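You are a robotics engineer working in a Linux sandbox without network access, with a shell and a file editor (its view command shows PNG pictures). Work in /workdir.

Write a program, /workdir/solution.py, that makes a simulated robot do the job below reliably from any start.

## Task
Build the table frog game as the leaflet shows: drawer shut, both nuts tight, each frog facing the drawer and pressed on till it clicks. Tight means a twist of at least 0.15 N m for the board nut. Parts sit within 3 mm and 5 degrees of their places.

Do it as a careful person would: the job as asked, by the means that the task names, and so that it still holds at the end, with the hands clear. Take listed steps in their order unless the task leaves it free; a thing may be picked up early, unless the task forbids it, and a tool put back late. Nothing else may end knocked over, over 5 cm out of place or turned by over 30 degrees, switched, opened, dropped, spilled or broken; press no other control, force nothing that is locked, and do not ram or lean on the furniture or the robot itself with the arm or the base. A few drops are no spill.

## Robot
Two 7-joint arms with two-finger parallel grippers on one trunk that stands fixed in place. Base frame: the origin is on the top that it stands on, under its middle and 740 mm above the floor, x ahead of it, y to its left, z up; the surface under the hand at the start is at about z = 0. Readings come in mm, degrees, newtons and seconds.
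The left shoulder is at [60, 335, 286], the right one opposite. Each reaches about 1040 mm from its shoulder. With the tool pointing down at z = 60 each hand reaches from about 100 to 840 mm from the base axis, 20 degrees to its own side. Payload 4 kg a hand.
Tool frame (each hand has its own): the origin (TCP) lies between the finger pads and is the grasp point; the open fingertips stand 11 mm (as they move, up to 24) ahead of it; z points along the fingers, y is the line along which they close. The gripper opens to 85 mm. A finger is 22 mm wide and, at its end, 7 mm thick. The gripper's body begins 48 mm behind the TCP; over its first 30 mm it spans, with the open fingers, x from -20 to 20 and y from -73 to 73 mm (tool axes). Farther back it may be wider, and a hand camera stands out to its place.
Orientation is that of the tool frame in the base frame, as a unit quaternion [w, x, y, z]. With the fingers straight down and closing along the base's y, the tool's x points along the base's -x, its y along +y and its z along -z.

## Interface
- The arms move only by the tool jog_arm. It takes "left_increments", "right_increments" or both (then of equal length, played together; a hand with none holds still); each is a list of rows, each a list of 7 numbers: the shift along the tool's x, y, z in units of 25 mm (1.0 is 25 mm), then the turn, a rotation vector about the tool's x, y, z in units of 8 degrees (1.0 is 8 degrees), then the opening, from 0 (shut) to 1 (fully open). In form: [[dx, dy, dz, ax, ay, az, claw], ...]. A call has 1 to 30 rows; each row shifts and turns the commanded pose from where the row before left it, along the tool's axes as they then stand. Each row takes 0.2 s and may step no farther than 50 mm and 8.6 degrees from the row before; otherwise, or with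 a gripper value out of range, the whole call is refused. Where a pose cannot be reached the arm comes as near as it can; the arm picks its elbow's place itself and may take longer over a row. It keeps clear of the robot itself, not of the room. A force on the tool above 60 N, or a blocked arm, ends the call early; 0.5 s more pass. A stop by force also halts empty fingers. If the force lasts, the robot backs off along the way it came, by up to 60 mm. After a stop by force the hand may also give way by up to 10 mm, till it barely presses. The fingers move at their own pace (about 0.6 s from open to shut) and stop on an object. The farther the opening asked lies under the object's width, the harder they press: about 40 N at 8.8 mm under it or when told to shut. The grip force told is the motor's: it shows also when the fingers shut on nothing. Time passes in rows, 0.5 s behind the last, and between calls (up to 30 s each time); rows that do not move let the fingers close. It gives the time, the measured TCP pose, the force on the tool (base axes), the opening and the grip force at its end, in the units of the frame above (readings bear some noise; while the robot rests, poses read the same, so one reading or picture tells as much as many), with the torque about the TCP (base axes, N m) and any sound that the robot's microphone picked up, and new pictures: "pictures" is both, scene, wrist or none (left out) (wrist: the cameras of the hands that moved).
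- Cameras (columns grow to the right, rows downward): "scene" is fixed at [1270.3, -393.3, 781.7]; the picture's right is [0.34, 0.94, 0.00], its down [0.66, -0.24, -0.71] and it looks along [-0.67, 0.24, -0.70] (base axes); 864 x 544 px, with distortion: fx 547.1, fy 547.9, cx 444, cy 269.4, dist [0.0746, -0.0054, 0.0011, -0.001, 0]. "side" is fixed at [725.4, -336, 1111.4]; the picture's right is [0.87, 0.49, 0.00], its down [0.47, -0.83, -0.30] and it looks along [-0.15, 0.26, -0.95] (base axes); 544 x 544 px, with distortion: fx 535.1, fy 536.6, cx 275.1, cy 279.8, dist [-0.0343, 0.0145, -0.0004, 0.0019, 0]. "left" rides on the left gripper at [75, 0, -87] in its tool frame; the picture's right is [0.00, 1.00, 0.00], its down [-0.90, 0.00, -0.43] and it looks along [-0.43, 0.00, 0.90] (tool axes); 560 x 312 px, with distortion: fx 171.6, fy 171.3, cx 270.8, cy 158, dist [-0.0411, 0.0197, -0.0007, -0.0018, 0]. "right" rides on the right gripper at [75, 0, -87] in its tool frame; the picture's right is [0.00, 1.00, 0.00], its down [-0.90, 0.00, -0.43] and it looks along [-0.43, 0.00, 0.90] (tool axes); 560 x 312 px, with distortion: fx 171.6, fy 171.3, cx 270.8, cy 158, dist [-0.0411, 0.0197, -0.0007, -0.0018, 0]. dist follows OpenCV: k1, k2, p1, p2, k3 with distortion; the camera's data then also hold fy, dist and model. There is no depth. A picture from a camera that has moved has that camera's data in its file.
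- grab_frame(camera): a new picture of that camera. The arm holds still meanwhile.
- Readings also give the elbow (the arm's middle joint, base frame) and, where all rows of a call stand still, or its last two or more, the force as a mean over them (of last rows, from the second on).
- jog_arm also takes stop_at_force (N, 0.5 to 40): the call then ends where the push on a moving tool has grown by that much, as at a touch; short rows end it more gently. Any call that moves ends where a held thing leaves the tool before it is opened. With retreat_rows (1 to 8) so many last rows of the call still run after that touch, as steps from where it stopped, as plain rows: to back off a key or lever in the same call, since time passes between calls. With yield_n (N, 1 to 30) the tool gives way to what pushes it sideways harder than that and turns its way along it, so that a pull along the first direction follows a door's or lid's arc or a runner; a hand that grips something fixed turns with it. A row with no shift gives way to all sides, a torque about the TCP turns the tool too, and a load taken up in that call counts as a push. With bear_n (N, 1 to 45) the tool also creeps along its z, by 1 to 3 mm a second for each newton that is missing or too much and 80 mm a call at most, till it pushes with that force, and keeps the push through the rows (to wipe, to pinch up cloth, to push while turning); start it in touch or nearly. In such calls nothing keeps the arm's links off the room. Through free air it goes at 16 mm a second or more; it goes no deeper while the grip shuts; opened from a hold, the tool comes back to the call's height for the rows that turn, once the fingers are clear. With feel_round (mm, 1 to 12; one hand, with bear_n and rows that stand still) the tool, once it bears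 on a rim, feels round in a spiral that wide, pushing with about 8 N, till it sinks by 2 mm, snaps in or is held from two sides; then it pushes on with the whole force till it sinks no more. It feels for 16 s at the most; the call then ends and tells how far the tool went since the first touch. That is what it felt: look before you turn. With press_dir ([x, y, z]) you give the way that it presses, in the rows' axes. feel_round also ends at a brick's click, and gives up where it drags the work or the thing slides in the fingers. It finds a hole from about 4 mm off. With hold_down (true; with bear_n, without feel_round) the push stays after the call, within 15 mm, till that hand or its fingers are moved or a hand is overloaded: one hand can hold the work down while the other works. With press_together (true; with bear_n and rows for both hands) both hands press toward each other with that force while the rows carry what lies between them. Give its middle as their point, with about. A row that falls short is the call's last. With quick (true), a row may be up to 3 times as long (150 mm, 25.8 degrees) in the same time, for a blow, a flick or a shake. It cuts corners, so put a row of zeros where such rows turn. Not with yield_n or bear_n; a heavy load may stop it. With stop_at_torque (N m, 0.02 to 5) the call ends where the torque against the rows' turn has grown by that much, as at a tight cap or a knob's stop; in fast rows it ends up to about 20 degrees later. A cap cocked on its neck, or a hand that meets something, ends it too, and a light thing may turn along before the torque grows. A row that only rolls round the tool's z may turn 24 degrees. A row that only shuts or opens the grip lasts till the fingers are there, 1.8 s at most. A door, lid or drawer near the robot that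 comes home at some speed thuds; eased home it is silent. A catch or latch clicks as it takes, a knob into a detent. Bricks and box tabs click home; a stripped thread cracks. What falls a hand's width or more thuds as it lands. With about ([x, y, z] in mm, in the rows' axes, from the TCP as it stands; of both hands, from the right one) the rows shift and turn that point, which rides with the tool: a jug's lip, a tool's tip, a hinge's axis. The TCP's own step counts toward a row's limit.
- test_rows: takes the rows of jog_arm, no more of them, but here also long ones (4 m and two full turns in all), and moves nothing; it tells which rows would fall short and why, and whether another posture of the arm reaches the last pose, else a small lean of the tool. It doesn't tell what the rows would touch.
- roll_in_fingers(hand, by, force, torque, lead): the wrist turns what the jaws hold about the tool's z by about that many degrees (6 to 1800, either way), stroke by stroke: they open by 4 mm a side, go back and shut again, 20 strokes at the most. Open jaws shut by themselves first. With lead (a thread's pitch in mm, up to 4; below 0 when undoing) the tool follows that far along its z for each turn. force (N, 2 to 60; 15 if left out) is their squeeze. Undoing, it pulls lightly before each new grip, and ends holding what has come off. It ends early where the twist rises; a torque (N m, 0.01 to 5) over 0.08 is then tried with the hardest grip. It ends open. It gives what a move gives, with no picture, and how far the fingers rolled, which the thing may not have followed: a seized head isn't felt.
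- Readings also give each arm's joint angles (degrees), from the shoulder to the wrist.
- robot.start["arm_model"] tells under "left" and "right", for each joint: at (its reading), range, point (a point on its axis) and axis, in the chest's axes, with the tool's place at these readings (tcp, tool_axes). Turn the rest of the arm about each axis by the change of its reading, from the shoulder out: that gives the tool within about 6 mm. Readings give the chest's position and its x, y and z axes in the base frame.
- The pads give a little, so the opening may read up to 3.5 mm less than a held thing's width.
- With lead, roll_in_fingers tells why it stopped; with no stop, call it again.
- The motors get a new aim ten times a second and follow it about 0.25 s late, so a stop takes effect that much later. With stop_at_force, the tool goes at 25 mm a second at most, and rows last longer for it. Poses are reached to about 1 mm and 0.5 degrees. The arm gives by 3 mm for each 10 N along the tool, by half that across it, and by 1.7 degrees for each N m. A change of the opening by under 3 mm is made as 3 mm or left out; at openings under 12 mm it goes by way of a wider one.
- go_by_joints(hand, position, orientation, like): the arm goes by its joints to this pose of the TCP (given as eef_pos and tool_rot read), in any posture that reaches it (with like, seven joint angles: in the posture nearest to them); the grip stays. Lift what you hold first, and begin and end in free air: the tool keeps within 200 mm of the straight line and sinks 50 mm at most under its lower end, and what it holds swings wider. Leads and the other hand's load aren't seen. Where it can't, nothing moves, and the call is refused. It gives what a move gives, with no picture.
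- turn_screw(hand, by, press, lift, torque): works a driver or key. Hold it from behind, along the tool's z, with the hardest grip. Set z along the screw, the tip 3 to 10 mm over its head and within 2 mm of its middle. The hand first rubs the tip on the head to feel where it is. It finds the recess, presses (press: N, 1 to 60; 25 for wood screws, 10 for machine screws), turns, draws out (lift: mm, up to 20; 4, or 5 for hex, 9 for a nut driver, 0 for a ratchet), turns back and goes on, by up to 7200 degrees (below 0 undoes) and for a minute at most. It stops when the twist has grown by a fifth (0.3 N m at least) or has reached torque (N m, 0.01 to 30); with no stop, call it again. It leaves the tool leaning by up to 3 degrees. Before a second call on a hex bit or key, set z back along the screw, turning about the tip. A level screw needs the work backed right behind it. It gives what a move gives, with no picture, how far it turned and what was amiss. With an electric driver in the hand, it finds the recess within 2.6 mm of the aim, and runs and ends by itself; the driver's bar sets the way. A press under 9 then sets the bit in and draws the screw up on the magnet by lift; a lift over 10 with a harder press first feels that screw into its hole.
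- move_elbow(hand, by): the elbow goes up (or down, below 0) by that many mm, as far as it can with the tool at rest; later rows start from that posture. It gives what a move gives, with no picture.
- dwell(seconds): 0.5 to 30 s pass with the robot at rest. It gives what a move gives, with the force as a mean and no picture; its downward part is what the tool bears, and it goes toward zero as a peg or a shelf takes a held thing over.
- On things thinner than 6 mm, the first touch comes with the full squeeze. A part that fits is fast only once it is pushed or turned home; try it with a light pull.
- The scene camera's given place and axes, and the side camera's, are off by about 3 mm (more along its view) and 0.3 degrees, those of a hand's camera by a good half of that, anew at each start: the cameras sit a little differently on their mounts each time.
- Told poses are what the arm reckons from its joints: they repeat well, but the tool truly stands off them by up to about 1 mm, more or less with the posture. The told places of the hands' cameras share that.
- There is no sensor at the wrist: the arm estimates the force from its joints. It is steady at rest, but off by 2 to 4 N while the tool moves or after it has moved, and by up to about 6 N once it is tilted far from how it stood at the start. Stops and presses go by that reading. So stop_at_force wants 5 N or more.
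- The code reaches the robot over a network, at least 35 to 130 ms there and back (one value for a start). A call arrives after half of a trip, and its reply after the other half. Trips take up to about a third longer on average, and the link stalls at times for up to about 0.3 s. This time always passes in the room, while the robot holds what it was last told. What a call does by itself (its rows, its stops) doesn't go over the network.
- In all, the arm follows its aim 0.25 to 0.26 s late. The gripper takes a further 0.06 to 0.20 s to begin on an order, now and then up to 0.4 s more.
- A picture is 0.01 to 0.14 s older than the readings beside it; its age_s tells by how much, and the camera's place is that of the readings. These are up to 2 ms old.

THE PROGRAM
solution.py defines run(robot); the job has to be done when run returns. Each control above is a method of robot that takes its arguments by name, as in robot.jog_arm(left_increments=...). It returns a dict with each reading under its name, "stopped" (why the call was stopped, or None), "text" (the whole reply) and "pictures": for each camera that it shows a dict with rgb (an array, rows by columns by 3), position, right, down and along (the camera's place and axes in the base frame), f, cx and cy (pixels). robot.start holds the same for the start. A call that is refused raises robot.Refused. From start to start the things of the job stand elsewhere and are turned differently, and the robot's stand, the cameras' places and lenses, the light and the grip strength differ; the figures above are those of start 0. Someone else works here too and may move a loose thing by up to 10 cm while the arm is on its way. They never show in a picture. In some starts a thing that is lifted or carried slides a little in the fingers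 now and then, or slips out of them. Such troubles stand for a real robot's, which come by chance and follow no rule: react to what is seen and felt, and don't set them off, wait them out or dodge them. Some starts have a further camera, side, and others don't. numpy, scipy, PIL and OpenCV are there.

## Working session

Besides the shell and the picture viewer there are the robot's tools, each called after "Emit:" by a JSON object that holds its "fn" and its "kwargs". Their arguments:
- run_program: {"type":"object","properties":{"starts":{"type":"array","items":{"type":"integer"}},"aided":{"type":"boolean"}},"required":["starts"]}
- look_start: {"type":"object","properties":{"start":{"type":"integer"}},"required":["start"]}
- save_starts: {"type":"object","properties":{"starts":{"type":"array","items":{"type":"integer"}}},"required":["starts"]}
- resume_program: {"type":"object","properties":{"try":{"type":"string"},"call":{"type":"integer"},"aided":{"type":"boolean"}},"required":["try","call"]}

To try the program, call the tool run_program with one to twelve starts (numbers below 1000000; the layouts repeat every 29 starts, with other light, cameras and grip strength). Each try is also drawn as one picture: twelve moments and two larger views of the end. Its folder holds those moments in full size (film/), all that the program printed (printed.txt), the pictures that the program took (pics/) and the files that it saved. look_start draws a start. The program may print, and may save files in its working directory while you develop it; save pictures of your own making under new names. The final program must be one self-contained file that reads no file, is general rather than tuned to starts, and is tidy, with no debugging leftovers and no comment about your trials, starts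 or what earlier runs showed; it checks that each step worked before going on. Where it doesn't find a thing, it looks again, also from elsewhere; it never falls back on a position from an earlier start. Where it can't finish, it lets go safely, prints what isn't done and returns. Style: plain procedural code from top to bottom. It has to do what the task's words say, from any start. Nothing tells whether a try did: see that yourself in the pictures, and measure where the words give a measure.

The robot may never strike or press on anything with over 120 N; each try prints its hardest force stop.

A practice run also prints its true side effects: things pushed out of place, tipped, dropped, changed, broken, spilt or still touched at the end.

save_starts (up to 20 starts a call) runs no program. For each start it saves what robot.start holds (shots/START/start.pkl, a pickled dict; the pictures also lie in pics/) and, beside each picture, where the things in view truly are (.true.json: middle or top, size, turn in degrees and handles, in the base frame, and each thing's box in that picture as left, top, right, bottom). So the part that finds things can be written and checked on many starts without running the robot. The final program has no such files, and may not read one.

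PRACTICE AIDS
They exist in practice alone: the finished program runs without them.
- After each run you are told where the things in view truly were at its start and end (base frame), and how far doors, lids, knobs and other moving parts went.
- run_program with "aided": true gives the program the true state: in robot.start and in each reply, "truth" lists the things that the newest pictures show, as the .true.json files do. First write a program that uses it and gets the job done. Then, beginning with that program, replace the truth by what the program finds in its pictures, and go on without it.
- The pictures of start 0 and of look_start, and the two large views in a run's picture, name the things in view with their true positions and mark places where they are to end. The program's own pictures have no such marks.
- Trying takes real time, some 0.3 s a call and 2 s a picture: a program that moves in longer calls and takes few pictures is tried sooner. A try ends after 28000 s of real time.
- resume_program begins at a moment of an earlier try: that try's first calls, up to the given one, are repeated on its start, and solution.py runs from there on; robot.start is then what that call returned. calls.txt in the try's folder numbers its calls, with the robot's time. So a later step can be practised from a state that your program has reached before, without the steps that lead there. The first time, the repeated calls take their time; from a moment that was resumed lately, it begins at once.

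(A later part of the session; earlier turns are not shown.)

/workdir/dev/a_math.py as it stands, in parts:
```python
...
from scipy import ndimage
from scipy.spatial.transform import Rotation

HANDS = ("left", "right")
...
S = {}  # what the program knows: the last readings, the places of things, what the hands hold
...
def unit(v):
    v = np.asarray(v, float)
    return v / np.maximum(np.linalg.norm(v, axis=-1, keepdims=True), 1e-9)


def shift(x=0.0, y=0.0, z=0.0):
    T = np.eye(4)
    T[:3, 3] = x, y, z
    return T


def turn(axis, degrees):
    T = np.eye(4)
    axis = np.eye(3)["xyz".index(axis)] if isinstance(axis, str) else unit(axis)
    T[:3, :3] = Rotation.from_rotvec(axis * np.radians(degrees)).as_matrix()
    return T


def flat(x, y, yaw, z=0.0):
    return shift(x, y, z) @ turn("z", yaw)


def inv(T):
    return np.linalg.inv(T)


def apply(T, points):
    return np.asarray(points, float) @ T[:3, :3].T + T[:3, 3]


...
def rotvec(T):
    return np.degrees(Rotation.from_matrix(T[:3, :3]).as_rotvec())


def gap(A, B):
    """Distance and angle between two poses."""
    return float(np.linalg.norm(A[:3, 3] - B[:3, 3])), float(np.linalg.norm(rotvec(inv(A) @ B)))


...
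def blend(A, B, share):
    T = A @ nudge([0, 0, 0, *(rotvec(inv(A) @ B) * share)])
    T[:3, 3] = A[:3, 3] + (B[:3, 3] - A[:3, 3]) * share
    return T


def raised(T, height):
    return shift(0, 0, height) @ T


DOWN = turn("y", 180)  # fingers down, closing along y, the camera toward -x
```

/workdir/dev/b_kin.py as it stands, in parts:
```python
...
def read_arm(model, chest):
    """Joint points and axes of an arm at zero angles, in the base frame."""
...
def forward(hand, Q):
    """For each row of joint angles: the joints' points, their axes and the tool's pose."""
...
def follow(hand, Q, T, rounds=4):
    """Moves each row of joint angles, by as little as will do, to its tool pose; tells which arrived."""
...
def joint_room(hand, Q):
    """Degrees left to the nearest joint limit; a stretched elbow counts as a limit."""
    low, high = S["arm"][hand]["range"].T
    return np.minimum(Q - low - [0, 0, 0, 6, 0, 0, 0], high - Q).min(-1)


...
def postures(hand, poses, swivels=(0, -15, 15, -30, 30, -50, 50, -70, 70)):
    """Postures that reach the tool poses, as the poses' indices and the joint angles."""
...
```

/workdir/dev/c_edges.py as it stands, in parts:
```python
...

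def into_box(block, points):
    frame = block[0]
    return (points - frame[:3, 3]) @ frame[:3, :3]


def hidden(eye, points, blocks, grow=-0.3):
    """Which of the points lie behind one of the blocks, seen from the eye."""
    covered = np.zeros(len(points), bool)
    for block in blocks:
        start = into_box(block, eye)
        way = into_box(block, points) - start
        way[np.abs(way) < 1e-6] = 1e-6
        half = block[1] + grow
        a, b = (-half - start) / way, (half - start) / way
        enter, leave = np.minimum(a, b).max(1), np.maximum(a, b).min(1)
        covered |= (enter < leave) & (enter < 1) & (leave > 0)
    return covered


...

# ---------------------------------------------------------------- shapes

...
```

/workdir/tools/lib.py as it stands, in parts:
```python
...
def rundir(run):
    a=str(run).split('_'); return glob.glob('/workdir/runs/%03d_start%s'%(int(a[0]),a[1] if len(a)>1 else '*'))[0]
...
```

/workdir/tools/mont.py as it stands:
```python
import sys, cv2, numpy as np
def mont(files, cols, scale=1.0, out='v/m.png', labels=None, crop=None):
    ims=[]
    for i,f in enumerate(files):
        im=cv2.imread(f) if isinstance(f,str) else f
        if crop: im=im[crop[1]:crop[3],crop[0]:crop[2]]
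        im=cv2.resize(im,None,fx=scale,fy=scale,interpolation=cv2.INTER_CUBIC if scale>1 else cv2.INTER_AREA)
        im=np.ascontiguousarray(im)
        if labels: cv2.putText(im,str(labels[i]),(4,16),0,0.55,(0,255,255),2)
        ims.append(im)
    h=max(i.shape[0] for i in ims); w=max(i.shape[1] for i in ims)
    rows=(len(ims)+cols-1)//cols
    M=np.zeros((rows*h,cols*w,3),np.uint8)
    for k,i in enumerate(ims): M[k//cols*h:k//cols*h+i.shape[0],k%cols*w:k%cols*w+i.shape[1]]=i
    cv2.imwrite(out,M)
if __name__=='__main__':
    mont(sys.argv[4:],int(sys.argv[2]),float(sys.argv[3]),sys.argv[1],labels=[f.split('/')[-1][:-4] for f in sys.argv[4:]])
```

View /workdir/v/m.png

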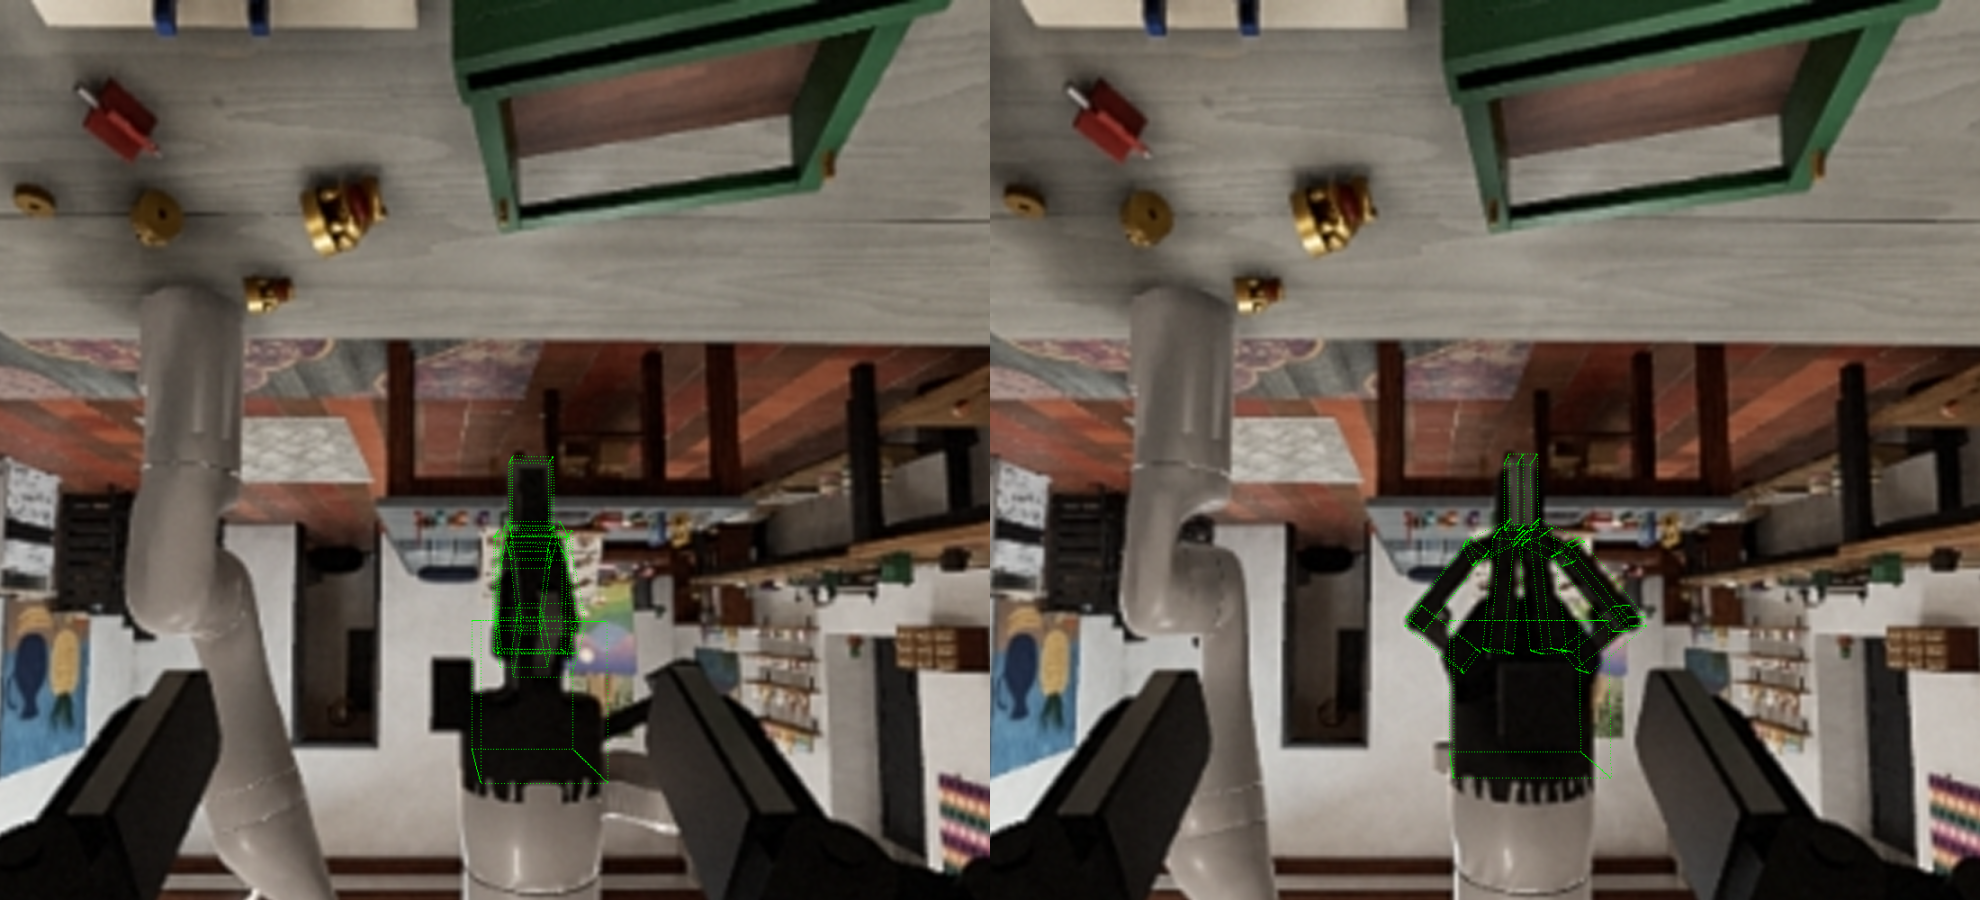

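```bash
cd /workdir && python3 - <<'EOF'
exec(open('/workdir/tools/lib.py').read())
d=pickle.load(open('shots/0/start.pkl','rb'))
print([k for k in d]); print(d['arm_model']['right']['range'],d['arm_model']['left']['range'])
a=read_arm(d['arm_model']['right'],np.array(d['chest position'])); print(a)
print({k:v for k,v in d['pictures']['left'].items() if k!='rgb'})
for s in range(29):
    d=pickle.load(open(f'shots/{s}/start.pkl','rb')); print(s,d['left_eef_pos'],d['right_eef_pos'],d['chest position'],list(d['pictures']),np.round(d['pictures']['scene']['position']))
d=pickle.load(open(rundir(7)+'/lift.pkl','rb')); print(d['r'])
EOF
cat runs/007*/printed.txt | head -50
```

```text
['stopped', 'text', 't', 'left_eef_pos', 'left_tool_rot', 'left_ft_force', 'left_torque', 'left_gripper_width', 'left_grip_force', 'left_joint angles', 'left_elbow', 'right_eef_pos', 'right_tool_rot', 'right_ft_force', 'right_torque', 'right_gripper_width', 'right_grip_force', 'right_joint angles', 'right_elbow', 'chest position', 'chest axes', 'pictures', 'arm_model']
[[-175.0, 175.0], [-126.0, 126.0], [-175.0, 175.0], [2.0, 145.0], [-175.0, 175.0], [-117.0, 117.0], [-175.0, 175.0]] [[-175.0, 175.0], [-126.0, 126.0], [-175.0, 175.0], [2.0, 145.0], [-175.0, 175.0], [-117.0, 117.0], [-175.0, 175.0]]
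{'points': array([[  60.  , -330.3 ,  157.3 ],
       [  59.98, -335.71,  285.6 ],
       [  60.01, -342.  ,  496.01],
       [  59.96, -335.68,  706.46],
       [  60.05, -329.3 ,  914.87],
       [  60.04, -329.06, 1020.83],
       [  60.07, -328.87, 1188.23],
       [  60.14, -328.8 , 1330.33]]), 'axes': array([[ 0.,  0.,  1.],
       [-0.,  1.,  0.],
       [ 0.,  0., -1.],
       [-0.,  1., -0.],
       [-0., -0., -1.],
       [-0.,  1., -0.],
       [ 0., -0., -1.]]), 'tool': array([[-1.,  0., -0.],
       [-0., -1.,  0.],
       [-0.,  0.,  1.]]), 'range': array([[-175.,  175.],
       [-126.,  126.],
       [-175.,  175.],
       [   2.,  145.],
       [-175.,  175.],
       [-117.,  117.],
       [-175.,  175.]])}
{'position': array([348.8, 177. , 405.5]), 'right': array([-0.,  1., -0.]), 'down': array([0.9 , 0.  , 0.43]), 'along': array([ 0.43, -0.  , -0.9 ]), 'f': 171.6, 'cx': 270.8, 'cy': 158.0, 'fy': 171.3, 'dist': array([-0.04,  0.02, -0.  , -0.  ,  0.  ]), 'model': 'radial', 'age_s': 0.042}
0 [424.8, 176.3, 318.4] [424.9, -175.9, 330.6] [0.0, -0.3, 285.6] ['scene', 'right', 'left', 'side'] [1270. -393.  782.]
1 [411.8, 205.3, 342.2] [433.4, -153.3, 360.9] [-0.0, 0.0, 285.9] ['scene', 'right', 'left', 'side'] [1309. -497.  815.]
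2 [454.5, 70.5, 371.2] [467.4, -277.0, 350.8] [-0.0, 0.0, 285.8] ['scene', 'right', 'left', 'side'] [1224. -418.  851.]
3 [459.1, 26.5, 371.4] [477.1, -328.3, 260.8] [0.0, -0.1, 285.9] ['scene', 'right', 'left', 'side'] [1334. -830. 1106.]
4 [442.4, 125.8, 337.1] [480.2, -255.5, 311.0] [-0.2, 0.0, 285.8] ['scene', 'right', 'left', 'side'] [1245. -194.  889.]
5 [368.1, 77.8, 340.4] [450.1, -303.9, 316.8] [0.2, 0.0, 285.7] ['scene', 'right', 'left', 'side'] [1396. -564. 1262.]
6 [500.1, 313.0, 275.2] [367.8, -79.3, 333.0] [0.1, -0.0, 285.8] ['scene', 'right', 'left', 'side'] [1509.  643.  863.]
7 [368.9, 74.5, 357.4] [476.3, -262.1, 304.9] [0.0, -0.3, 285.8] ['scene', 'right', 'left', 'side'] [1226. -611.  772.]
8 [448.8, 100.0, 314.2] [459.2, -290.9, 290.0] [0.0, 0.1, 285.8] ['scene', 'right', 'left', 'side'] [  17. -347.  975.]
9 [363.2, 98.2, 361.9] [459.0, -292.3, 359.2] [0.1, 0.1, 285.9] ['scene', 'right', 'left', 'side'] [183. 706. 828.]
10 [435.8, 148.9, 269.3] [498.3, -335.1, 268.8] [0.0, -0.2, 285.8] ['scene', 'right', 'left', 'side'] [1056. -339. 1003.]
11 [418.3, 191.8, 327.4] [433.5, -153.6, 263.6] [-0.1, -0.0, 285.8] ['scene', 'right', 'left', 'side'] [1214. -413.  788.]
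12 [420.9, 184.8, 367.0] [498.8, -335.0, 244.3] [-0.1, 0.2, 285.8] ['scene', 'right', 'left', 'side'] [-190. -244.  912.]
13 [447.9, 104.5, 295.8] [446.9, -309.5, 307.2] [0.0, 0.1, 286.0] ['scene', 'right', 'left', 'side'] [1351. -443.  768.]
14 [439.9, 134.2, 322.0] [379.8, -259.0, 368.3] [-0.0, -0.1, 285.7] ['scene', 'right', 'left', 'side'] [1452. -734. 1006.]
15 [447.8, 103.9, 285.8] [408.3, -359.0, 300.6] [0.2, -0.1, 285.7] ['scene', 'right', 'left', 'side'] [1167. -546.  778.]
16 [436.9, 142.1, 295.8] [452.7, -299.9, 322.7] [0.1, 0.3, 285.8] ['scene', 'right', 'left', 'side'] [-358. -471. 1148.]
17 [459.1, 2.4, 370.3] [466.9, -490.8, 302.8] [-0.1, -0.1, 285.9] ['scene', 'right', 'left', 'side'] [1313. -663. 1132.]
18 [450.8, 94.9, 269.3] [393.2, -239.0, 366.4] [-0.1, -0.1, 285.7] ['scene', 'right', 'left', 'side'] [1441. -728.  940.]
19 [459.3, 15.9, 370.8] [458.4, -373.2, 266.4] [-0.0, -0.1, 285.7] ['scene', 'right', 'left', 'side'] [1087. -558.  860.]
20 [444.0, 118.6, 329.1] [408.0, -211.2, 358.3] [-0.1, 0.0, 285.7] ['scene', 'right', 'left', 'side'] [ 993. -582.  881.]
21 [459.7, -15.8, 371.2] [419.1, -466.4, 321.1] [0.0, 0.1, 285.8] ['scene', 'right', 'left', 'side'] [1341. -286.  717.]
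22 [543.2, 20.1, 292.5] [412.3, -471.6, 340.8] [0.1, 0.1, 285.9] ['scene', 'right', 'left', 'side'] [1338. -854.  934.]
23 [457.7, 39.9, 371.2] [472.1, -331.9, 281.9] [-0.1, -0.1, 286.0] ['scene', 'right', 'left', 'side'] [1270. -806. 1182.]
24 [367.7, 76.6, 351.9] [477.3, -258.9, 289.7] [-0.1, -0.1, 285.9] ['scene', 'right', 'left', 'side'] [1332. -320.  741.]
25 [433.8, 152.6, 322.7] [405.9, -216.5, 360.5] [0.0, 0.0, 285.8] ['scene', 'right', 'left', 'side'] [-250. -229.  755.]
26 [444.8, 113.4, 331.7] [452.6, -300.7, 341.8] [0.0, 0.0, 285.9] ['scene', 'right', 'left', 'side'] [1266. -717. 1156.]
27 [432.6, 155.4, 354.8] [486.2, -243.2, 308.2] [-0.0, -0.1, 285.7] ['scene', 'right', 'left', 'side'] [1252. -406.  680.]
28 [443.8, 122.2, 303.6] [468.1, -276.6, 344.5] [0.1, 0.1, 285.8] ['scene', 'right', 'left', 'side'] [1295. -532.  692.]
{'stopped': None, 'text': "t: 92.5\nleft_eef_pos: [199.9, 349.9, 449.9]\nleft_tool_rot: [0.001, 0.0, 1.0, 0.0]\nleft_ft_force: [-0.1, 0.0, 0.0]\nleft_mean force: [-0.18, 0.02, 0.08]\nleft_torque: [-0.11, -0.23, -0.05]\nleft_gripper_width: 85.3\nleft_grip_force: 0.0\nleft_joint angles: [-72.9, -28.7, -24.1, 96.2, 167.9, -109.8, 47.3]\nleft_elbow: [-5.9, 136.2, 654.1]\nright_eef_pos: [401.6, 44.7, 149.7]\nright_tool_rot: [0.0, -0.121, 0.993, 0.001]\nright_ft_force: [1.2, 0.3, -14.5]\nright_mean force: [0.92, 0.93, -14.15]\nright_torque: [0.53, 0.43, 0.18]\nright_gripper_width: 24.1\nright_grip_force: 44.8\nright_joint angles: [73.5, 40.4, 44.2, 88.7, 149.5, -63.3, -8.3]\nright_elbow: [144.9, -66.9, 602.9]\nright joints allow a turn about the tool's z of: [190.0, -200.0]\nchest position: [-0.1, 0.0, 285.7]\nchest axes: [[1.0, 0.0, -0.0002], [0.0, 1.0, 0.0], [0.0002, 0.0, 1.0]]", 't': 92.5, 'left_eef_pos': [199.9, 349.9, 449.9], 'left_tool_rot':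 [0.001, 0.0, 1.0, 0.0], 'left_ft_force': [-0.1, 0.0, 0.0], 'left_mean force': [-0.18, 0.02, 0.08], 'left_torque': [-0.11, -0.23, -0.05], 'left_gripper_width': 85.3, 'left_grip_force': 0.0, 'left_joint angles': [-72.9, -28.7, -24.1, 96.2, 167.9, -109.8, 47.3], 'left_elbow': [-5.9, 136.2, 654.1], 'right_eef_pos': [401.6, 44.7, 149.7], 'right_tool_rot': [0.0, -0.121, 0.993, 0.001], 'right_ft_force': [1.2, 0.3, -14.5], 'right_mean force': [0.92, 0.93, -14.15], 'right_torque': [0.53, 0.43, 0.18], 'right_gripper_width': 24.1, 'right_grip_force': 44.8, 'right_joint angles': [73.5, 40.4, 44.2, 88.7, 149.5, -63.3, -8.3], 'right_elbow': [144.9, -66.9, 602.9], "right joints allow a turn about the tool's z of": [190.0, -200.0], 'chest position': [-0.1, 0.0, 285.7], 'chest axes': [[1.0, 0.0, -0.0002], [0.0, 1.0, 0.0], [0.0002, 0.0, 1.0]], 'truth': [{'name': 'frog game cabinet', 'centre': [417.0, -16.0, 119.0], 'size': [190.0, 150.0, 80.0], 'yaw': 14.0, 'tilt': 1, 'foot_top_z': [77.0, 160.0]}, {'name': 'lane drawer', 'centre': [898.0, -73.0, 19.0], 'size': [176.0, 152.0, 38.0], 'yaw': -103.0, 'tilt': 0, 'foot_top_z': [0.0, 38.0]}, {'name': 'lane divider', 'centre': [680.0, 4.0, 26.0], 'size': [103.0, 6.0, 31.0], 'yaw': -27.0, 'tilt': 0, 'foot_top_z': [10.0, 41.0]}, {'name': 'lane divider', 'centre': [703.0, 48.0, 26.0], 'size': [103.0, 6.0, 31.0], 'yaw': -27.0, 'tilt': 0, 'foot_top_z': [10.0, 41.0]}, {'name': 'painted backboard', 'centre': [726.0, 93.0, 74.0], 'size': [180.0, 8.0, 128.0], 'yaw': -27.0, 'tilt': 0, 'foot_top_z': [10.0, 138.0]}, {'name': 'hole board', 'centre': [195.0, 42.0, 19.0], 'size': [190.0, 125.0, 37.0], 'yaw': 0.0, 'tilt': 0, 'foot_top_z': [0.0, 37.0]}, {'name': 'mill wheel', 'centre': [109.0, -76.0, 13.0], 'size': [58.0, 25.0, 25.0], 'yaw': -66.0, 'tilt': 0, 'foot_top_z':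 [0.0, 25.0]}, {'name': 'board nut', 'centre': [6.0, -153.0, 7.0], 'size': [26.0, 26.0, 13.0], 'yaw': -72.0, 'tilt': 0, 'foot_top_z': [0.0, 13.0]}, {'name': 'board nut', 'centre': [169.0, 216.0, 7.0], 'size': [26.0, 26.0, 13.0], 'yaw': 118.0, 'tilt': 0, 'foot_top_z': [0.0, 13.0]}, {'name': 'big brass frog', 'centre': [237.0, -151.0, 19.0], 'size': [46.0, 49.0, 56.0], 'yaw': -39.0, 'tilt': 103, 'foot_top_z': [-15.0, 53.0]}, {'name': 'small brass frog', 'centre': [148.0, -273.0, 14.0], 'size': [32.0, 35.0, 43.0], 'yaw': -60.0, 'tilt': 102, 'foot_top_z': [-11.0, 38.0]}, {'name': 'small brass frog', 'centre': [85.0, -171.0, 14.0], 'size': [32.0, 35.0, 43.0], 'yaw': 173.0, 'tilt': 102, 'foot_top_z': [-11.0, 38.0]}, {'name': 'leaflet', 'centre': [435.0, 324.0, 133.0], 'size': [420.0, 193.0, 265.0], 'yaw': -9.0, 'tilt': 0, 'foot_top_z': [0.0, 265.0]}, {'name': 'board holder', 'centre': [703.0, 48.0, 11.0], 'size': [120.0, 140.0, 22.0], 'yaw': -27.0, 'tilt': 0, 'foot_top_z': [0.0, 22.0]}]}
cmd [0, 0, 0, 0, 0, 0] cam-aim [ 0.51 -0.82  1.  ] [-0.25  0.07  0.23] eef-aim [ 0.  -0.1  0.3] [-0.34  0.    0.23] [2.3, 2.1, -0.9] 
cmd [0, 0, 0, 0, 0, 0] cam-aim [ 0.5  -0.82  0.89] [-0.25  0.07  0.23] eef-aim [ 0.  -0.1  0.2] [-0.34  0.    0.23] [2.3, 2.0, -0.9] 
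cmd [0.3, 0, 0, 0, 0, 0] cam-aim [ 0.2  -0.82  0.89] [-0.25  0.07  0.23] eef-aim [-0.3 -0.1  0.2] [-0.34  0.    0.23] [2.2, 2.0, -0.9] 
cmd [0.3, 0, 0, 0, 0, 0] cam-aim [-0.1  -0.82  0.89] [-0.25  0.07  0.23] eef-aim [-0.6 -0.1  0.2] [-0.34  0.    0.23] [2.3, 2.0, -0.9] 
cmd [0.3, 0, 0, 0, 0, 0] cam-aim [ 0.99 -0.9   1.07] [-0.26  0.06  0.22] eef-aim [0.4 0.1 0.3] [-0.34  0.    0.23] [3.6, 0.8, -1.4] 
cmd [0.3, 0, 0, 0, 0, 0] cam-aim [ 0.49 -0.9   0.97] [-0.26  0.06  0.23] eef-aim [-0.   0.1  0.2] [-0.34  0.    0.23] [3.6, 0.8, -1.5] 
cmd [-0.3, 0, 0, 0, 0, 0] cam-aim [ 0.79 -0.9   1.08] [-0.26  0.06  0.23] eef-aim [0.3 0.1 0.3] [-0.34  0.    0.23] [3.6, 0.8, -1.4] 
cmd [-0.3, 0, 0, 0, 0, 0] cam-aim [ 1.09 -0.9   1.07] [-0.26  0.06  0.23] eef-aim [0.6 0.1 0.3] [-0.34  0.    0.23] [3.5, 0.8, -1.5] 
cmd [-0.3, 0, 0, 0, 0, 0] cam-aim [ 0.73 -0.92  1.11] [-0.25  0.08  0.23] eef-aim [ 0.3 -0.2  0.5] [-0.34  0.    0.23] [3.2, 2.0, -0.8] 
cmd [0, 0.5, 0, 0, 0, 0] cam-aim [ 0.67 -1.43  0.86] [-0.24  0.05  0.22] eef-aim [ 0.2 -0.7  0.2] [-0.34  0.    0.23] [3.1, 1.9, -0.8] 
cmd [0, 0.5, 0, 0, 0, 0] cam-aim [ 0.57 -0.54  0.76] [-0.24  0.05  0.23] eef-aim [-0.3  0.3  0.2] [-0.23  0.    0.23] [3.2, -0.2, -1.6] 
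cmd [0, -0.5, 0, 0, 0, 0] cam-aim [ 0.7  -0.7   0.89] [-0.27  0.07  0.23] eef-aim [0.1 0.2 0.4] [-0.34  0.    0.23] [3.6, 1.3, -0.3] 
cmd [0, -0.5, 0, 0, 0, 0] cam-aim [ 0.6  -0.11  0.89] [-0.25  0.07  0.22] eef-aim [0.  0.8 0.4] [-0.34  0.    0.23] [3.6, 1.3, -0.2] 
cmd [0, 0, 10, 0, 0, 0] cam-aim [ 1.07 -0.82  0.55] [-0.26  0.11  0.25] eef-aim [ 0.6 -0.3  0. ] [-0.34  0.11  0.23] [2.9, 1.9, -0.7] 
cmd [0, 0, -10, 0, 0, 0] cam-aim [ 0.85 -0.2   0.34] [-0.23  0.03  0.19] eef-aim [ 0.3  0.6 -0.4] [-0.34  0.    0.23] [2.1, 1.1, -2.5] 
cmd [0, 0, 10, 0, 0, 0] cam-aim [ 1.18 -1.07  0.56] [-0.24  0.12  0.26] eef-aim [ 0.4 -0.1 -0.1] [-0.34  0.11  0.23] [1.7, 2.9, -0.2] 
cmd [0, 0, 10, 0, 0, 0] cam-aim [ 0.38 -0.14  0.47] [-0.25  0.05  0.17] eef-aim [-0.7  0.4  0. ] [-0.34  0.    0.23] [1.0, 2.1, 1.1] 
cmd [30, 0, 0, 0, 0, 0] cam-aim [ 0.24 -1.44 -0.13] [-0.24 -0.1   0.23] eef-aim [-0.5 -0.6 -0.6] [-0.23 -0.23  0.23] [2.0, 2.6, -1.0] 
cmd [-30, 0, 0, 0, 0, 0] cam-aim [ 0.16 -0.52  1.03] [-0.32  0.17  0.24] eef-aim [-0.3  0.2  0.3] [-0.23  0.11  0.23] [0.6, 1.9, -1.0] 
cmd [0, 30, 0, 0, 0, 0] cam-aim [ 1.02 -0.29  1.21] [-0.17  0.08  0.27] eef-aim [0.3 0.5 0.4] [-0.23  0.    0.34] [2.3, 0.1, 0.8] 
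cmd [0, -30, 0, 0, 0, 0] cam-aim [ 0.28 -1.1  -0.03] [-0.28  0.05  0.1 ] eef-aim [-0.3 -0.2 -0.3] [-0.23  0.    0.11] [1.4, 1.5, -0.5] 
cmd [0, 0, 0, 0, 0, 0.2] cam-aim [ 0.38 -1.06  0.07] [-0.19  0.05 -0.09] eef-aim [-0.2 -0.1 -0.3] [-0.23  0.   -0.09] [0.9, 2.4, -0.3] 
cmd [0, 0, 0, 0, 0, 0.2] cam-aim [ 0.38 -1.05  0.08] [-0.2   0.06 -0.28] eef-aim [-0.2 -0.1 -0.3] [-0.23  0.   -0.29] [0.8, 2.5, -0.2] 
cmd [0, 0, 0, 0, 0, 0.2] cam-aim [ 0.5  -1.05  0.3 ] [-0.17  0.08  0.01] eef-aim [-0.2 -0.1 -0.2] [-0.23  0.   -0.03] [2.1, 2.0, 0.5] 
cmd [0, 0, 0, 0, 0, -0.2] cam-aim [ 0.4  -1.04  0.29] [-0.17  0.07  0.21] eef-aim [-0.2 -0.1 -0.3] [-0.23  0.    0.17] [2.1, 2.0, 0.4] 
cmd [0, 0, 0, 0, 0, -0.2] cam-aim [ 0.31 -0.96  0.09] [-0.18  0.07 -0.1 ] eef-aim [-0.2 -0.1 -0.3] [-0.23  0.   -0.09] [2.6, 3.7, 0.8] 
cmd [0, 0, 0, 0, 0, -0.2] cam-aim [ 0.44 -0.97  0.22] [-0.18  0.09  0.11] eef-aim [-0.2 -0.1 -0.2] [-0.23  0.    0.11] [2.6, 3.7, 0.9] 
cmd [0, 0, 0, 0, 0, 0] cam-aim [ 0.44 -0.98  0.22] [-0.18  0.09  0.12] eef-aim [-0.2 -0.1 -0.1] [-0.23  0.    0.11] [2.6, 3.6, 0.9] 
cmd [0, 0, 60, 0, 0, 0] cam-aim [ 1.41 -0.86  0.68] [-0.18  0.14  0.11] eef-aim [ 0.7 -0.1  0. ] [-0.23  0.11  0.11] [2.3, 3.4, -0.8] 
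t: 30.1
left_eef_pos: [443.9, 119.0, 329.0]
left_tool_rot: [-0.001, -0.001, 1.0, 0.0]
left_ft_force: [0.1, -0.7, -0.7]
left_torque: [0.01, 0.02, -0.02]
left_gripper_width: 85.3
left_grip_force: 0.1
left_joint angles: [9.9, 20.0, -27.3, 80.4, 9.1, 81.9, 142.9]
left_elbow: [199.9, 312.1, 681.9]
right_eef_pos: [479.4, -249.9, 23.1]
right_tool_rot: [-0.001, 0.001, 1.0, 0.002]
right_ft_force: [0.8, -0.2, 2.0]
right_torque: [0.1, 0.31, 0.35]
right_gripper_width: 0.0
right_grip_force: 33.9
right_joint angles: [-4.7, 43.1, -22.5, 109.5, 28.3, 32.9, 143.5]
right_elbow: [343.9, -359.0, 595.0]
right joints allow a turn about the tool's z of: [360.0, -70.0]
chest position: [-0.1, 0.0, 285.7]
chest axes: [[1.0, 0.0, 0.0], [0.0, 1.0, 0.0], [0.0, 0.0, 1.0]]
stopped in row 9 (right hand): the force on the tool changed by as much as was asked; the commanded pose now lies on the row's line, as far along as the tool got [478.9 -250.9 22.4 | yaw 179.9 tilt 0.2]
```

```bash
cd /workdir && python3 - <<'EOF'
s=open('dev/c_edges.py').read()
i=s.index('# ---------------------------------------------------------------- shapes')
head=s[:i].rstrip()+'\n'
head=head.replace('''def into_box(block, points):
    frame = block[0]
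    return (points - frame[:3, 3]) @ frame[:3, :3]


''','').replace('''    for block in blocks:
        start = into_box(block, eye)
        way = into_box(block, points) - start
        way[np.abs(way) < 1e-6] = 1e-6
        half = block[1] + grow
''','''    for frame, half, radius in blocks:
        start = (eye - frame[:3, 3]) @ frame[:3, :3]
        way = (points - eye) @ frame[:3, :3]
        way[np.abs(way) < 1e-6] = 1e-6
        half = half + radius + grow
''')
open('dev/d_edges.py','w').write(head)
EOF
rm dev/c_edges.py dev/base0.py
cat > dev/c_shapes.py <<'EOF'


# ---------------------------------------------------------------- shapes

def block(x0, x1, y0, y1, z0, z1, radius=0.0):
    """A solid, as its frame, its half sizes and the radius by which it is padded all round."""
    return shift((x0 + x1) / 2, (y0 + y1) / 2, (z0 + z1) / 2), np.abs([x1 - x0, y1 - y0, z1 - z0]) / 2, radius


def rod(a, b, radius):
    way = np.subtract(b, a)
    frame = shift(*np.add(a, b) / 2) @ turn("z", np.degrees(np.arctan2(way[1], way[0])))
    frame = frame @ turn("y", np.degrees(np.arctan2(np.hypot(*way[:2]), way[2])))
    return frame, np.array([0, 0, np.linalg.norm(way) / 2]), radius


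def placed(T, blocks):
    return [(T @ frame, half, radius) for frame, half, radius in blocks]


def line(a, b, radius=0.0, pitch=4.0):
    """Outline rows (point, direction, facing, radius) along an edge or, with a radius, a rod's two sides."""
    a, b = np.array(a, float), np.array(b, float)
    count = max(2, int(np.linalg.norm(b - a) / pitch))
    points = a + (b - a) * ((np.arange(count) + 0.5) / count)[:, None]
    return np.array([[*p, *unit(b - a), 0, 0, 0, r] for p in points for r in {radius, -radius}])


def ring(x, y, z, radius, count=24, facing=None):
    """Outline rows round a level circle; facing: (outward, upward) of the side from which it shows."""
    angle = np.arange(count) * 2 * np.pi / count
    c, s, one = np.cos(angle), np.sin(angle), np.ones(count)
    out, upward = facing or (0, 0)
    return np.column_stack([x + radius * c, y + radius * s, z * one, -s, c, 0 * one,
                            out * c, out * s, upward * one, 0 * one])


def loop(x0, x1, y0, y1, z, pitch=4.0):
    corners = [(x0, y0, z), (x1, y0, z), (x1, y1, z), (x0, y1, z)]
    return np.concatenate([line(corners[i - 1], corners[i], pitch=pitch) for i in range(4)])


def uprights(x0, x1, y0, y1, z0, z1, pitch=4.0):
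    return np.concatenate([line((x, y, z0), (x, y, z1), pitch=pitch) for x in (x0, x1) for y in (y0, y1)])


def cage(x0, x1, y0, y1, z0, z1, pitch=4.0):
    return np.concatenate([loop(x0, x1, y0, y1, z0, pitch), loop(x0, x1, y0, y1, z1, pitch),
                           uprights(x0, x1, y0, y1, z0, z1, pitch)])


def moved_outline(T, rows):
    return np.column_stack([apply(T, rows[:, :3]), rows[:, 3:6] @ T[:3, :3].T, rows[:, 6:9] @ T[:3, :3].T, rows[:, 9]])


def fingertip(opening):
    """How far the fingertips stand ahead of the TCP."""
    return float(np.sqrt(57.5 ** 2 - (opening / 2 - 5.7) ** 2) - 33)


def link(a, b, half_width, radius):
    """A bar of a finger's linkage, between two (y, z) points of the tool's frame."""
    way = np.subtract(b, a)
    frame = shift(0, *np.add(a, b) / 2) @ turn("x", np.degrees(np.arctan2(way[1], way[0])))
    return frame, np.array([half_width - radius, np.linalg.norm(way) / 2, 0]), radius


def finger_blocks(opening):
    """Both fingers in the tool's frame: the pads and their linkages."""
    y, tip = opening / 2, fingertip(opening)
    swing = np.arccos((y - 5.7) / 57.5) - np.radians(49.9)
    knuckle = 30.6 + 31.5 * np.cos(swing) + 4.1 * np.sin(swing), -83.5 + 31.5 * np.sin(swing) - 4.1 * np.cos(swing)
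    finger = [block(-11, 11, y, y + 7.5, tip - 38, tip), link((y + 7.5, tip - 42), (y + 25.5, tip - 51), 14, 6),
              link((y + 25.5, tip - 51), knuckle, 14, 6), link(knuckle, (30.6, -83.5), 14, 7),
              link((13.2, -77.5), (y + 7.5, tip - 44.5), 19.5, 6)]
    return finger + placed(turn("z", 180), finger)


def hand_blocks(opening):
    """The hand in the tool's frame: fingers, palm, body, the boxes on both sides of it and the wrist."""
    return finger_blocks(opening) + [
        block(-20, 20, -28, 28, -100, -48), rod((0, 0, -125), (0, 0, -310), 45), block(-52, -30, -22, 22, -125, -78),
        block(30, 100, -25, 25, -125, -78), block(30, 85, -45, 45, -180, -135)]
EOF
cat > dev/e_space.py <<'EOF'


# ---------------------------------------------------------------- where things are, and the room between them

POST = [block(0, 0, 0, 0, -50, 25, 52), block(-102, 90, -27, 27, 66, 118), rod((8, 0, 100), (-160, 0, 736), 20)]
TABLE = block(-2000, 2000, -2000, 2000, -100, 0)


def tool(hand):
    w, x, y, z = S["now"][hand + "_tool_rot"]
    T = shift(*(S["bias"][hand] + S["now"][hand + "_eef_pos"]))
    T[:3, :3] = Rotation.from_quat([x, y, z, w]).as_matrix()
    return T


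def joints(hand):
    return np.array(S["now"][hand + "_joint angles"], float)


def opening_of(hand):
    return float(np.clip(S["now"][hand + "_gripper_width"], 0, 85))


def other(hand):
    return HANDS[hand == "left"]


def kind_of(name):
    return KINDS[S["things"][name]["kind"]]


def pose_of(name):
    """A thing's or a hand's pose in the base frame. A thing's own pose is kept relative to what bears it."""
    if name is None:
        return np.eye(4)
    if name in HANDS:
        return tool(name)
    return pose_of(S["things"][name]["on"]) @ S["things"][name]["pose"]


def put(name, T, on=None):
    S["things"][name].update(on=on, pose=inv(pose_of(on)) @ T)


def rides(name, bearer):
    return name == bearer or (name in S["things"] and rides(S["things"][name]["on"], bearer))


def held_by(hand):
    return next((name for name, thing in S["things"].items() if thing["on"] == hand), None)


def blocks_on(bearer):
    """The solids of a thing and of all that it bears, or of what a hand holds, in the bearer's frame."""
    back = inv(pose_of(bearer))
    return [b for name in S["things"] if rides(name, bearer) for b in placed(back @ pose_of(name), kind_of(name)["blocks"])]


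def thing_blocks(*without):
    return [b for name in S["things"] if not any(rides(name, w) for w in without)
            for b in placed(pose_of(name), kind_of(name)["blocks"])]


def column(hand):
    x, y, z = S["arm"][hand]["points"][1]
    return rod((x, y, 0), (x, y, z), 56)


def arm_blocks(hand, q):
    points, _, T = forward(hand, q)
    return [rod(points[0, 1], points[0, 3], 58), rod(points[0, 3], points[0, 5], 52)] + placed(T[0], hand_blocks(85))


def fixed_blocks():
    return POST + [column(hand) for hand in HANDS]


def clearance(poses, moving, still, horizon=40.0):
    """For each pose of the moving solids, how far they keep from the still ones at least (up to the horizon)."""
    poses = np.reshape(poses, (-1, 4, 4))
    room = np.full(len(poses), horizon)
    if not len(moving) or not len(still):
        return room
    (frames, half, radius), (still_frames, still_half, still_radius) = ([*map(np.array, zip(*b))] for b in (moving, still))
    frames = poses[:, None] @ frames
    offset = (frames[:, :, :3, 3] @ still_frames[:, :3, :3].transpose(1, 0, 2).reshape(3, -1)).reshape(len(poses), len(half), -1, 3)
    offset -= (still_frames[:, None, :3, 3] @ still_frames[:, :3, :3])[:, 0]
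    outside = np.maximum(np.abs(offset) - still_half, 0)
    span = (np.linalg.norm(half, axis=1) + radius)[:, None] + still_radius + horizon
    i, a, b = np.nonzero(np.einsum("...i,...i", outside, outside) < span ** 2)
    # The gap of two boxes is at least their gap along any axis: try their faces, their edges and the nearest way.
    R = still_frames[b, :3, :3].transpose(0, 2, 1) @ frames[i, a, :3, :3]
    centre, half, still_half = offset[i, a, b], half[a], still_half[b]
    point = centre
    for _ in range(3):
        local = np.einsum("pi,pij->pj", np.clip(point, -still_half, still_half) - centre, R)
        point = centre + np.einsum("pij,pj->pi", R, np.clip(local, -half, half))
    edges = R.transpose(0, 2, 1)
    axes = unit(np.concatenate([np.broadcast_to(np.eye(3), R.shape), edges, *(np.cross(e, edges) for e in np.eye(3)),
                                (point - np.clip(point, -still_half, still_half))[:, None]], 1))
    gaps = np.abs(axes @ centre[..., None]) - np.abs(axes) @ still_half[..., None] - np.abs(axes @ R) @ half[..., None]
    gaps = np.where(np.abs(axes).sum(2) > 0.9, gaps[..., 0], -1e3)
    np.minimum.at(room, i, gaps.max(1) - radius[a] - still_radius[b])
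    return room


def arm_clearance(hand, Q, still):
    """How far the upper arm and the forearm keep from the solids, and the hand from its own upper arm."""
    points, axes, T = forward(hand, Q)
    room = np.full(len(T), np.inf)
    for joint, radius, solids in ((1, 62, still), (3, 58, still + [column(hand)])):
        frames = np.tile(np.eye(4), (len(T), 1, 1))
        z = unit(points[:, joint + 2] - points[:, joint])
        x = unit(np.cross(axes[:, joint], z))
        frames[:, :3] = np.stack([x, np.cross(z, x), z, points[:, joint]], 2)
        length = np.linalg.norm(points[0, joint + 2] - points[0, joint])
        room = np.minimum(room, clearance(frames, [rod((0, 0, 0), (0, 0, length), radius)], solids))
        if joint == 1:
            own = clearance(inv(frames) @ T, hand_blocks(85)[10:], [rod((0, 0, 0), (0, 0, length), radius)])
            room = np.minimum(room, own)
    return room


def posture_cost(hand, Q):
    """Low for an elbow that stands high, a wrist that isn't turned over and joints far from their limits."""
    elbow = forward(hand, Q)[0][:, 3]
    return (np.maximum(0, 25 - joint_room(hand, Q)) + 0.06 * (700 - elbow[:, 2]) + 0.06 * np.abs(Q[:, [2, 4]]).sum(1)
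            + 0.05 * np.maximum(0, np.abs(elbow[:, 1]) - 450) + 0.02 * np.abs(Q - joints(hand)).max(1))


def postures_for(hand, paths, still):
    """For each path (a few tool poses), the best posture at its last pose from which the arm can follow it all.

    Returns the postures and their costs, which are infinite where there is none."""
    paths = np.array(paths)
    best, cost = np.zeros((len(paths), 7)), np.full(len(paths), np.inf)
    index, Q = postures(hand, paths[:, 0])
    worst = np.zeros(len(index))
    for step in range(paths.shape[1]):
        if len(index):
            Q, arrived = follow(hand, Q, paths[index, step], 5 if step else 0)
            room = arm_clearance(hand, Q, still)
            worst = np.maximum(worst, posture_cost(hand, Q) + 0.5 * np.maximum(0, 25 - room))
            keep = arrived & (joint_room(hand, Q) > 3) & (room > 2)
            index, Q, worst = index[keep], Q[keep], worst[keep]
    for i in np.argsort(-worst):
        best[index[i]], cost[index[i]] = Q[i], worst[i]
    return best, cost


def route(hand, goal):
    """Postures that lead the arm, and what it holds, clear of everything to the goal posture; or None."""
    start = joints(hand)
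    still = thing_blocks(hand) + POST + [TABLE, column(other(hand))] + arm_blocks(other(hand), joints(other(hand)))
    moving = hand_blocks(opening_of(hand)) + blocks_on(hand)
    ends = forward(hand, [start, goal])[2]
    lowest = ends[:, 2, 2].max() + (0.25 if held_by(hand) else 0.6)

    def room(Q):
        T = forward(hand, Q)[2]
        free = np.minimum(clearance(T, moving, still + [column(hand)]), arm_clearance(hand, Q, still) + 10)
        return np.where(T[:, 2, 2] < lowest, free, -100)

    margins = np.minimum(room(np.array([start, goal])) - 3, 25)

    def passable(a, b):
        Q = np.linspace(a, b, int(np.abs(b - a).max() / 1.5) + 2)
        away = np.linalg.norm(forward(hand, Q)[2][:, None, :3, 3] - ends[:, :3, 3], axis=2)
        return np.all(room(Q) > np.minimum((margins + 0.15 * away).min(1), 25))

    nodes = [start, goal]
    random = np.random.default_rng(len(S["things"]))
    for attempt in range(4):
        for q, T in zip((start, goal), ends):
            lifts = [raised(T, h) @ shift(0, 0, -back) for h, back in ((80, 0), (180, 0), (40, 80), (300, 0))]
            Q, _ = follow(hand, np.tile(q, (4, 1)), np.array(lifts), 6)
            nodes += list(Q + random.normal(0, 10 * attempt, Q.shape))
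        mixed = np.array(nodes)[random.integers(len(nodes), size=(2, 40))]
        nodes += list(mixed.mean(0) + random.normal(0, 8 + 8 * attempt, (40, 7)))
        Q = np.array(nodes[2:])
        nodes = nodes[:2] + list(Q[(joint_room(hand, Q) > 4) & (room(Q) > 8)])
        lengths = np.abs(np.array(nodes)[:, None] - nodes).max(2) + 25
        checked = set()
        for _ in range(60):
            before = dijkstra(lengths, indices=1, return_predecessors=True)[1]
            path = [0]
            while before[path[-1]] >= 0:
                path.append(before[path[-1]])
            if path[-1] != 1:
                break
            for a, b in set(zip(path, path[1:])) - checked:
                if not passable(nodes[a], nodes[b]):
                    lengths[a, b] = lengths[b, a] = 0
                    break
                checked.add((a, b))
            else:
                return [nodes[i] for i in path[1:]]
    return None
EOF
cat > dev/f_move.py <<'EOF'


# ---------------------------------------------------------------- moving

class Trouble(Exception):
    """A step didn't go as it should; it is tried anew."""


def call(control, **arguments):
    """Makes a call that moves the robot, keeps its readings and tells why it stopped, if it did."""
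    try:
        S["now"] = getattr(S["robot"], control)(**arguments)
    except S["robot"].Refused as refusal:
        raise Trouble(f"{control} was refused: {refusal}")
    return S["now"]["stopped"]


def play(hand, poses, **limits):
    """Leads the tool through the poses, a row for each."""
    steps = [inv(a) @ b for a, b in zip([tool(hand), *poses], poses)]
    rows = [[*step[:3, 3] / 25, *rotvec(step) / 8, S["claw"][hand] / 85] for step in steps]
    return call("jog_arm", **{hand + "_increments": np.array(rows).tolist()}, **limits)


def glide(hand, *targets, pace=20.0, **limits):
    """Leads the tool along straight lines through the targets, by at most pace (mm) a row."""
    poses = [tool(hand)]
    for target in targets:
        start = poses[-1]
        far, angle = gap(start, target)
        count = int(max(far / pace, angle / 5)) + 1
        poses += [blend(start, target, (i + 1) / count) for i in range(count)]
    for first in range(1, len(poses), 30):
        stopped = play(hand, poses[first:first + 30], **limits)
        if stopped:
            return stopped
    return None


def set_claw(hand, opening):
    S["claw"][hand] = float(np.clip(opening, 0, 85))
    play(hand, [tool(hand)])


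def swing(hand, start, goal, depth=0):
    """Goes by the joints, in pieces whose tool path stays near a straight line."""
    T = forward(hand, np.linspace(start, goal, 13))[2]
    straight = np.linspace(T[0, :3, 3], T[-1, :3, 3], 13)
    bowed = np.linalg.norm(T[:, :3, 3] - straight, axis=1).max() > 140 or T[:, 2, 3].min() < T[[0, -1], 2, 3].min() - 30
    if bowed and depth < 3:
        swing(hand, start, (start + goal) / 2, depth + 1)
        swing(hand, (start + goal) / 2, goal, depth + 1)
        return
    x, y, z, w = Rotation.from_matrix(T[-1, :3, :3]).as_quat()
    stopped = call("go_by_joints", hand=hand, position=T[-1, :3, 3].tolist(), orientation=[w, x, y, z], like=goal.tolist())
    if stopped:
        raise Trouble(stopped)


def travel(hand, goal):
    """Brings the arm into the goal posture, clear of everything."""
    if np.abs(goal - joints(hand)).max() < 1:
        return
    way = route(hand, goal)
    if way is None:
        raise Trouble(f"no free way for the {hand} arm")
    for posture in way:
        swing(hand, joints(hand), posture)


def go_to(hand, poses):
    """Goes to the first of the tool poses that has room and can be reached; tells whether there was one."""
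    still = thing_blocks(hand) + POST + [TABLE, column(other(hand))] + arm_blocks(other(hand), joints(other(hand)))
    room = clearance(poses, hand_blocks(opening_of(hand)) + blocks_on(hand), still + [column(hand)])
    Q, cost = postures_for(hand, np.array(poses)[:, None], still)
    cost = cost + 3 * np.arange(len(poses)) + np.where(room > 20, 0, np.inf)
    if np.isfinite(cost.min()):
        travel(hand, Q[cost.argmin()])
    return np.isfinite(cost.min())


def park(hand):
    """Takes an arm out of the other's way."""
    side = 1 if hand == "left" else -1
    spot = flat(300, 450 * side, 180 + 30 * side, 430) @ DOWN
    if gap(tool(hand), spot)[0] > 60:
        go_to(hand, [spot, raised(spot, 50), shift(50, 0, 0) @ spot])
EOF
sed -i 's/^from scipy.spatial.transform/from scipy.sparse.csgraph import dijkstra\nfrom scipy.spatial.transform/' dev/a_math.py
cat >> dev/d_edges.py <<'EOF'
EOF
python3 - <<'EOF'
import pickle,numpy as np
np.set_printoptions(precision=6,suppress=True)
d=pickle.load(open('/workdir/shots/0/start.pkl','rb')); print({k:v for k,v in d['pictures']['left'].items() if k!='rgb'})
print(d['pictures']['scene']['dist'], d['pictures']['scene'].keys())
EOF
```

```text
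{'position': array([348.8, 177. , 405.5]), 'right': array([-0.0003,  1.    , -0.0019]), 'down': array([0.9023, 0.001 , 0.4313]), 'along': array([ 0.4313, -0.0015, -0.9023]), 'f': 171.6, 'cx': 270.8, 'cy': 158.0, 'fy': 171.3, 'dist': array([-0.0411,  0.0197, -0.0007, -0.0018,  0.    ]), 'model': 'radial', 'age_s': 0.042}
[ 0.0746 -0.0054  0.0011 -0.001   0.    ] dict_keys(['position', 'right', 'down', 'along', 'f', 'cx', 'cy', 'fy', 'dist', 'model', 'age_s', 'rgb'])
```

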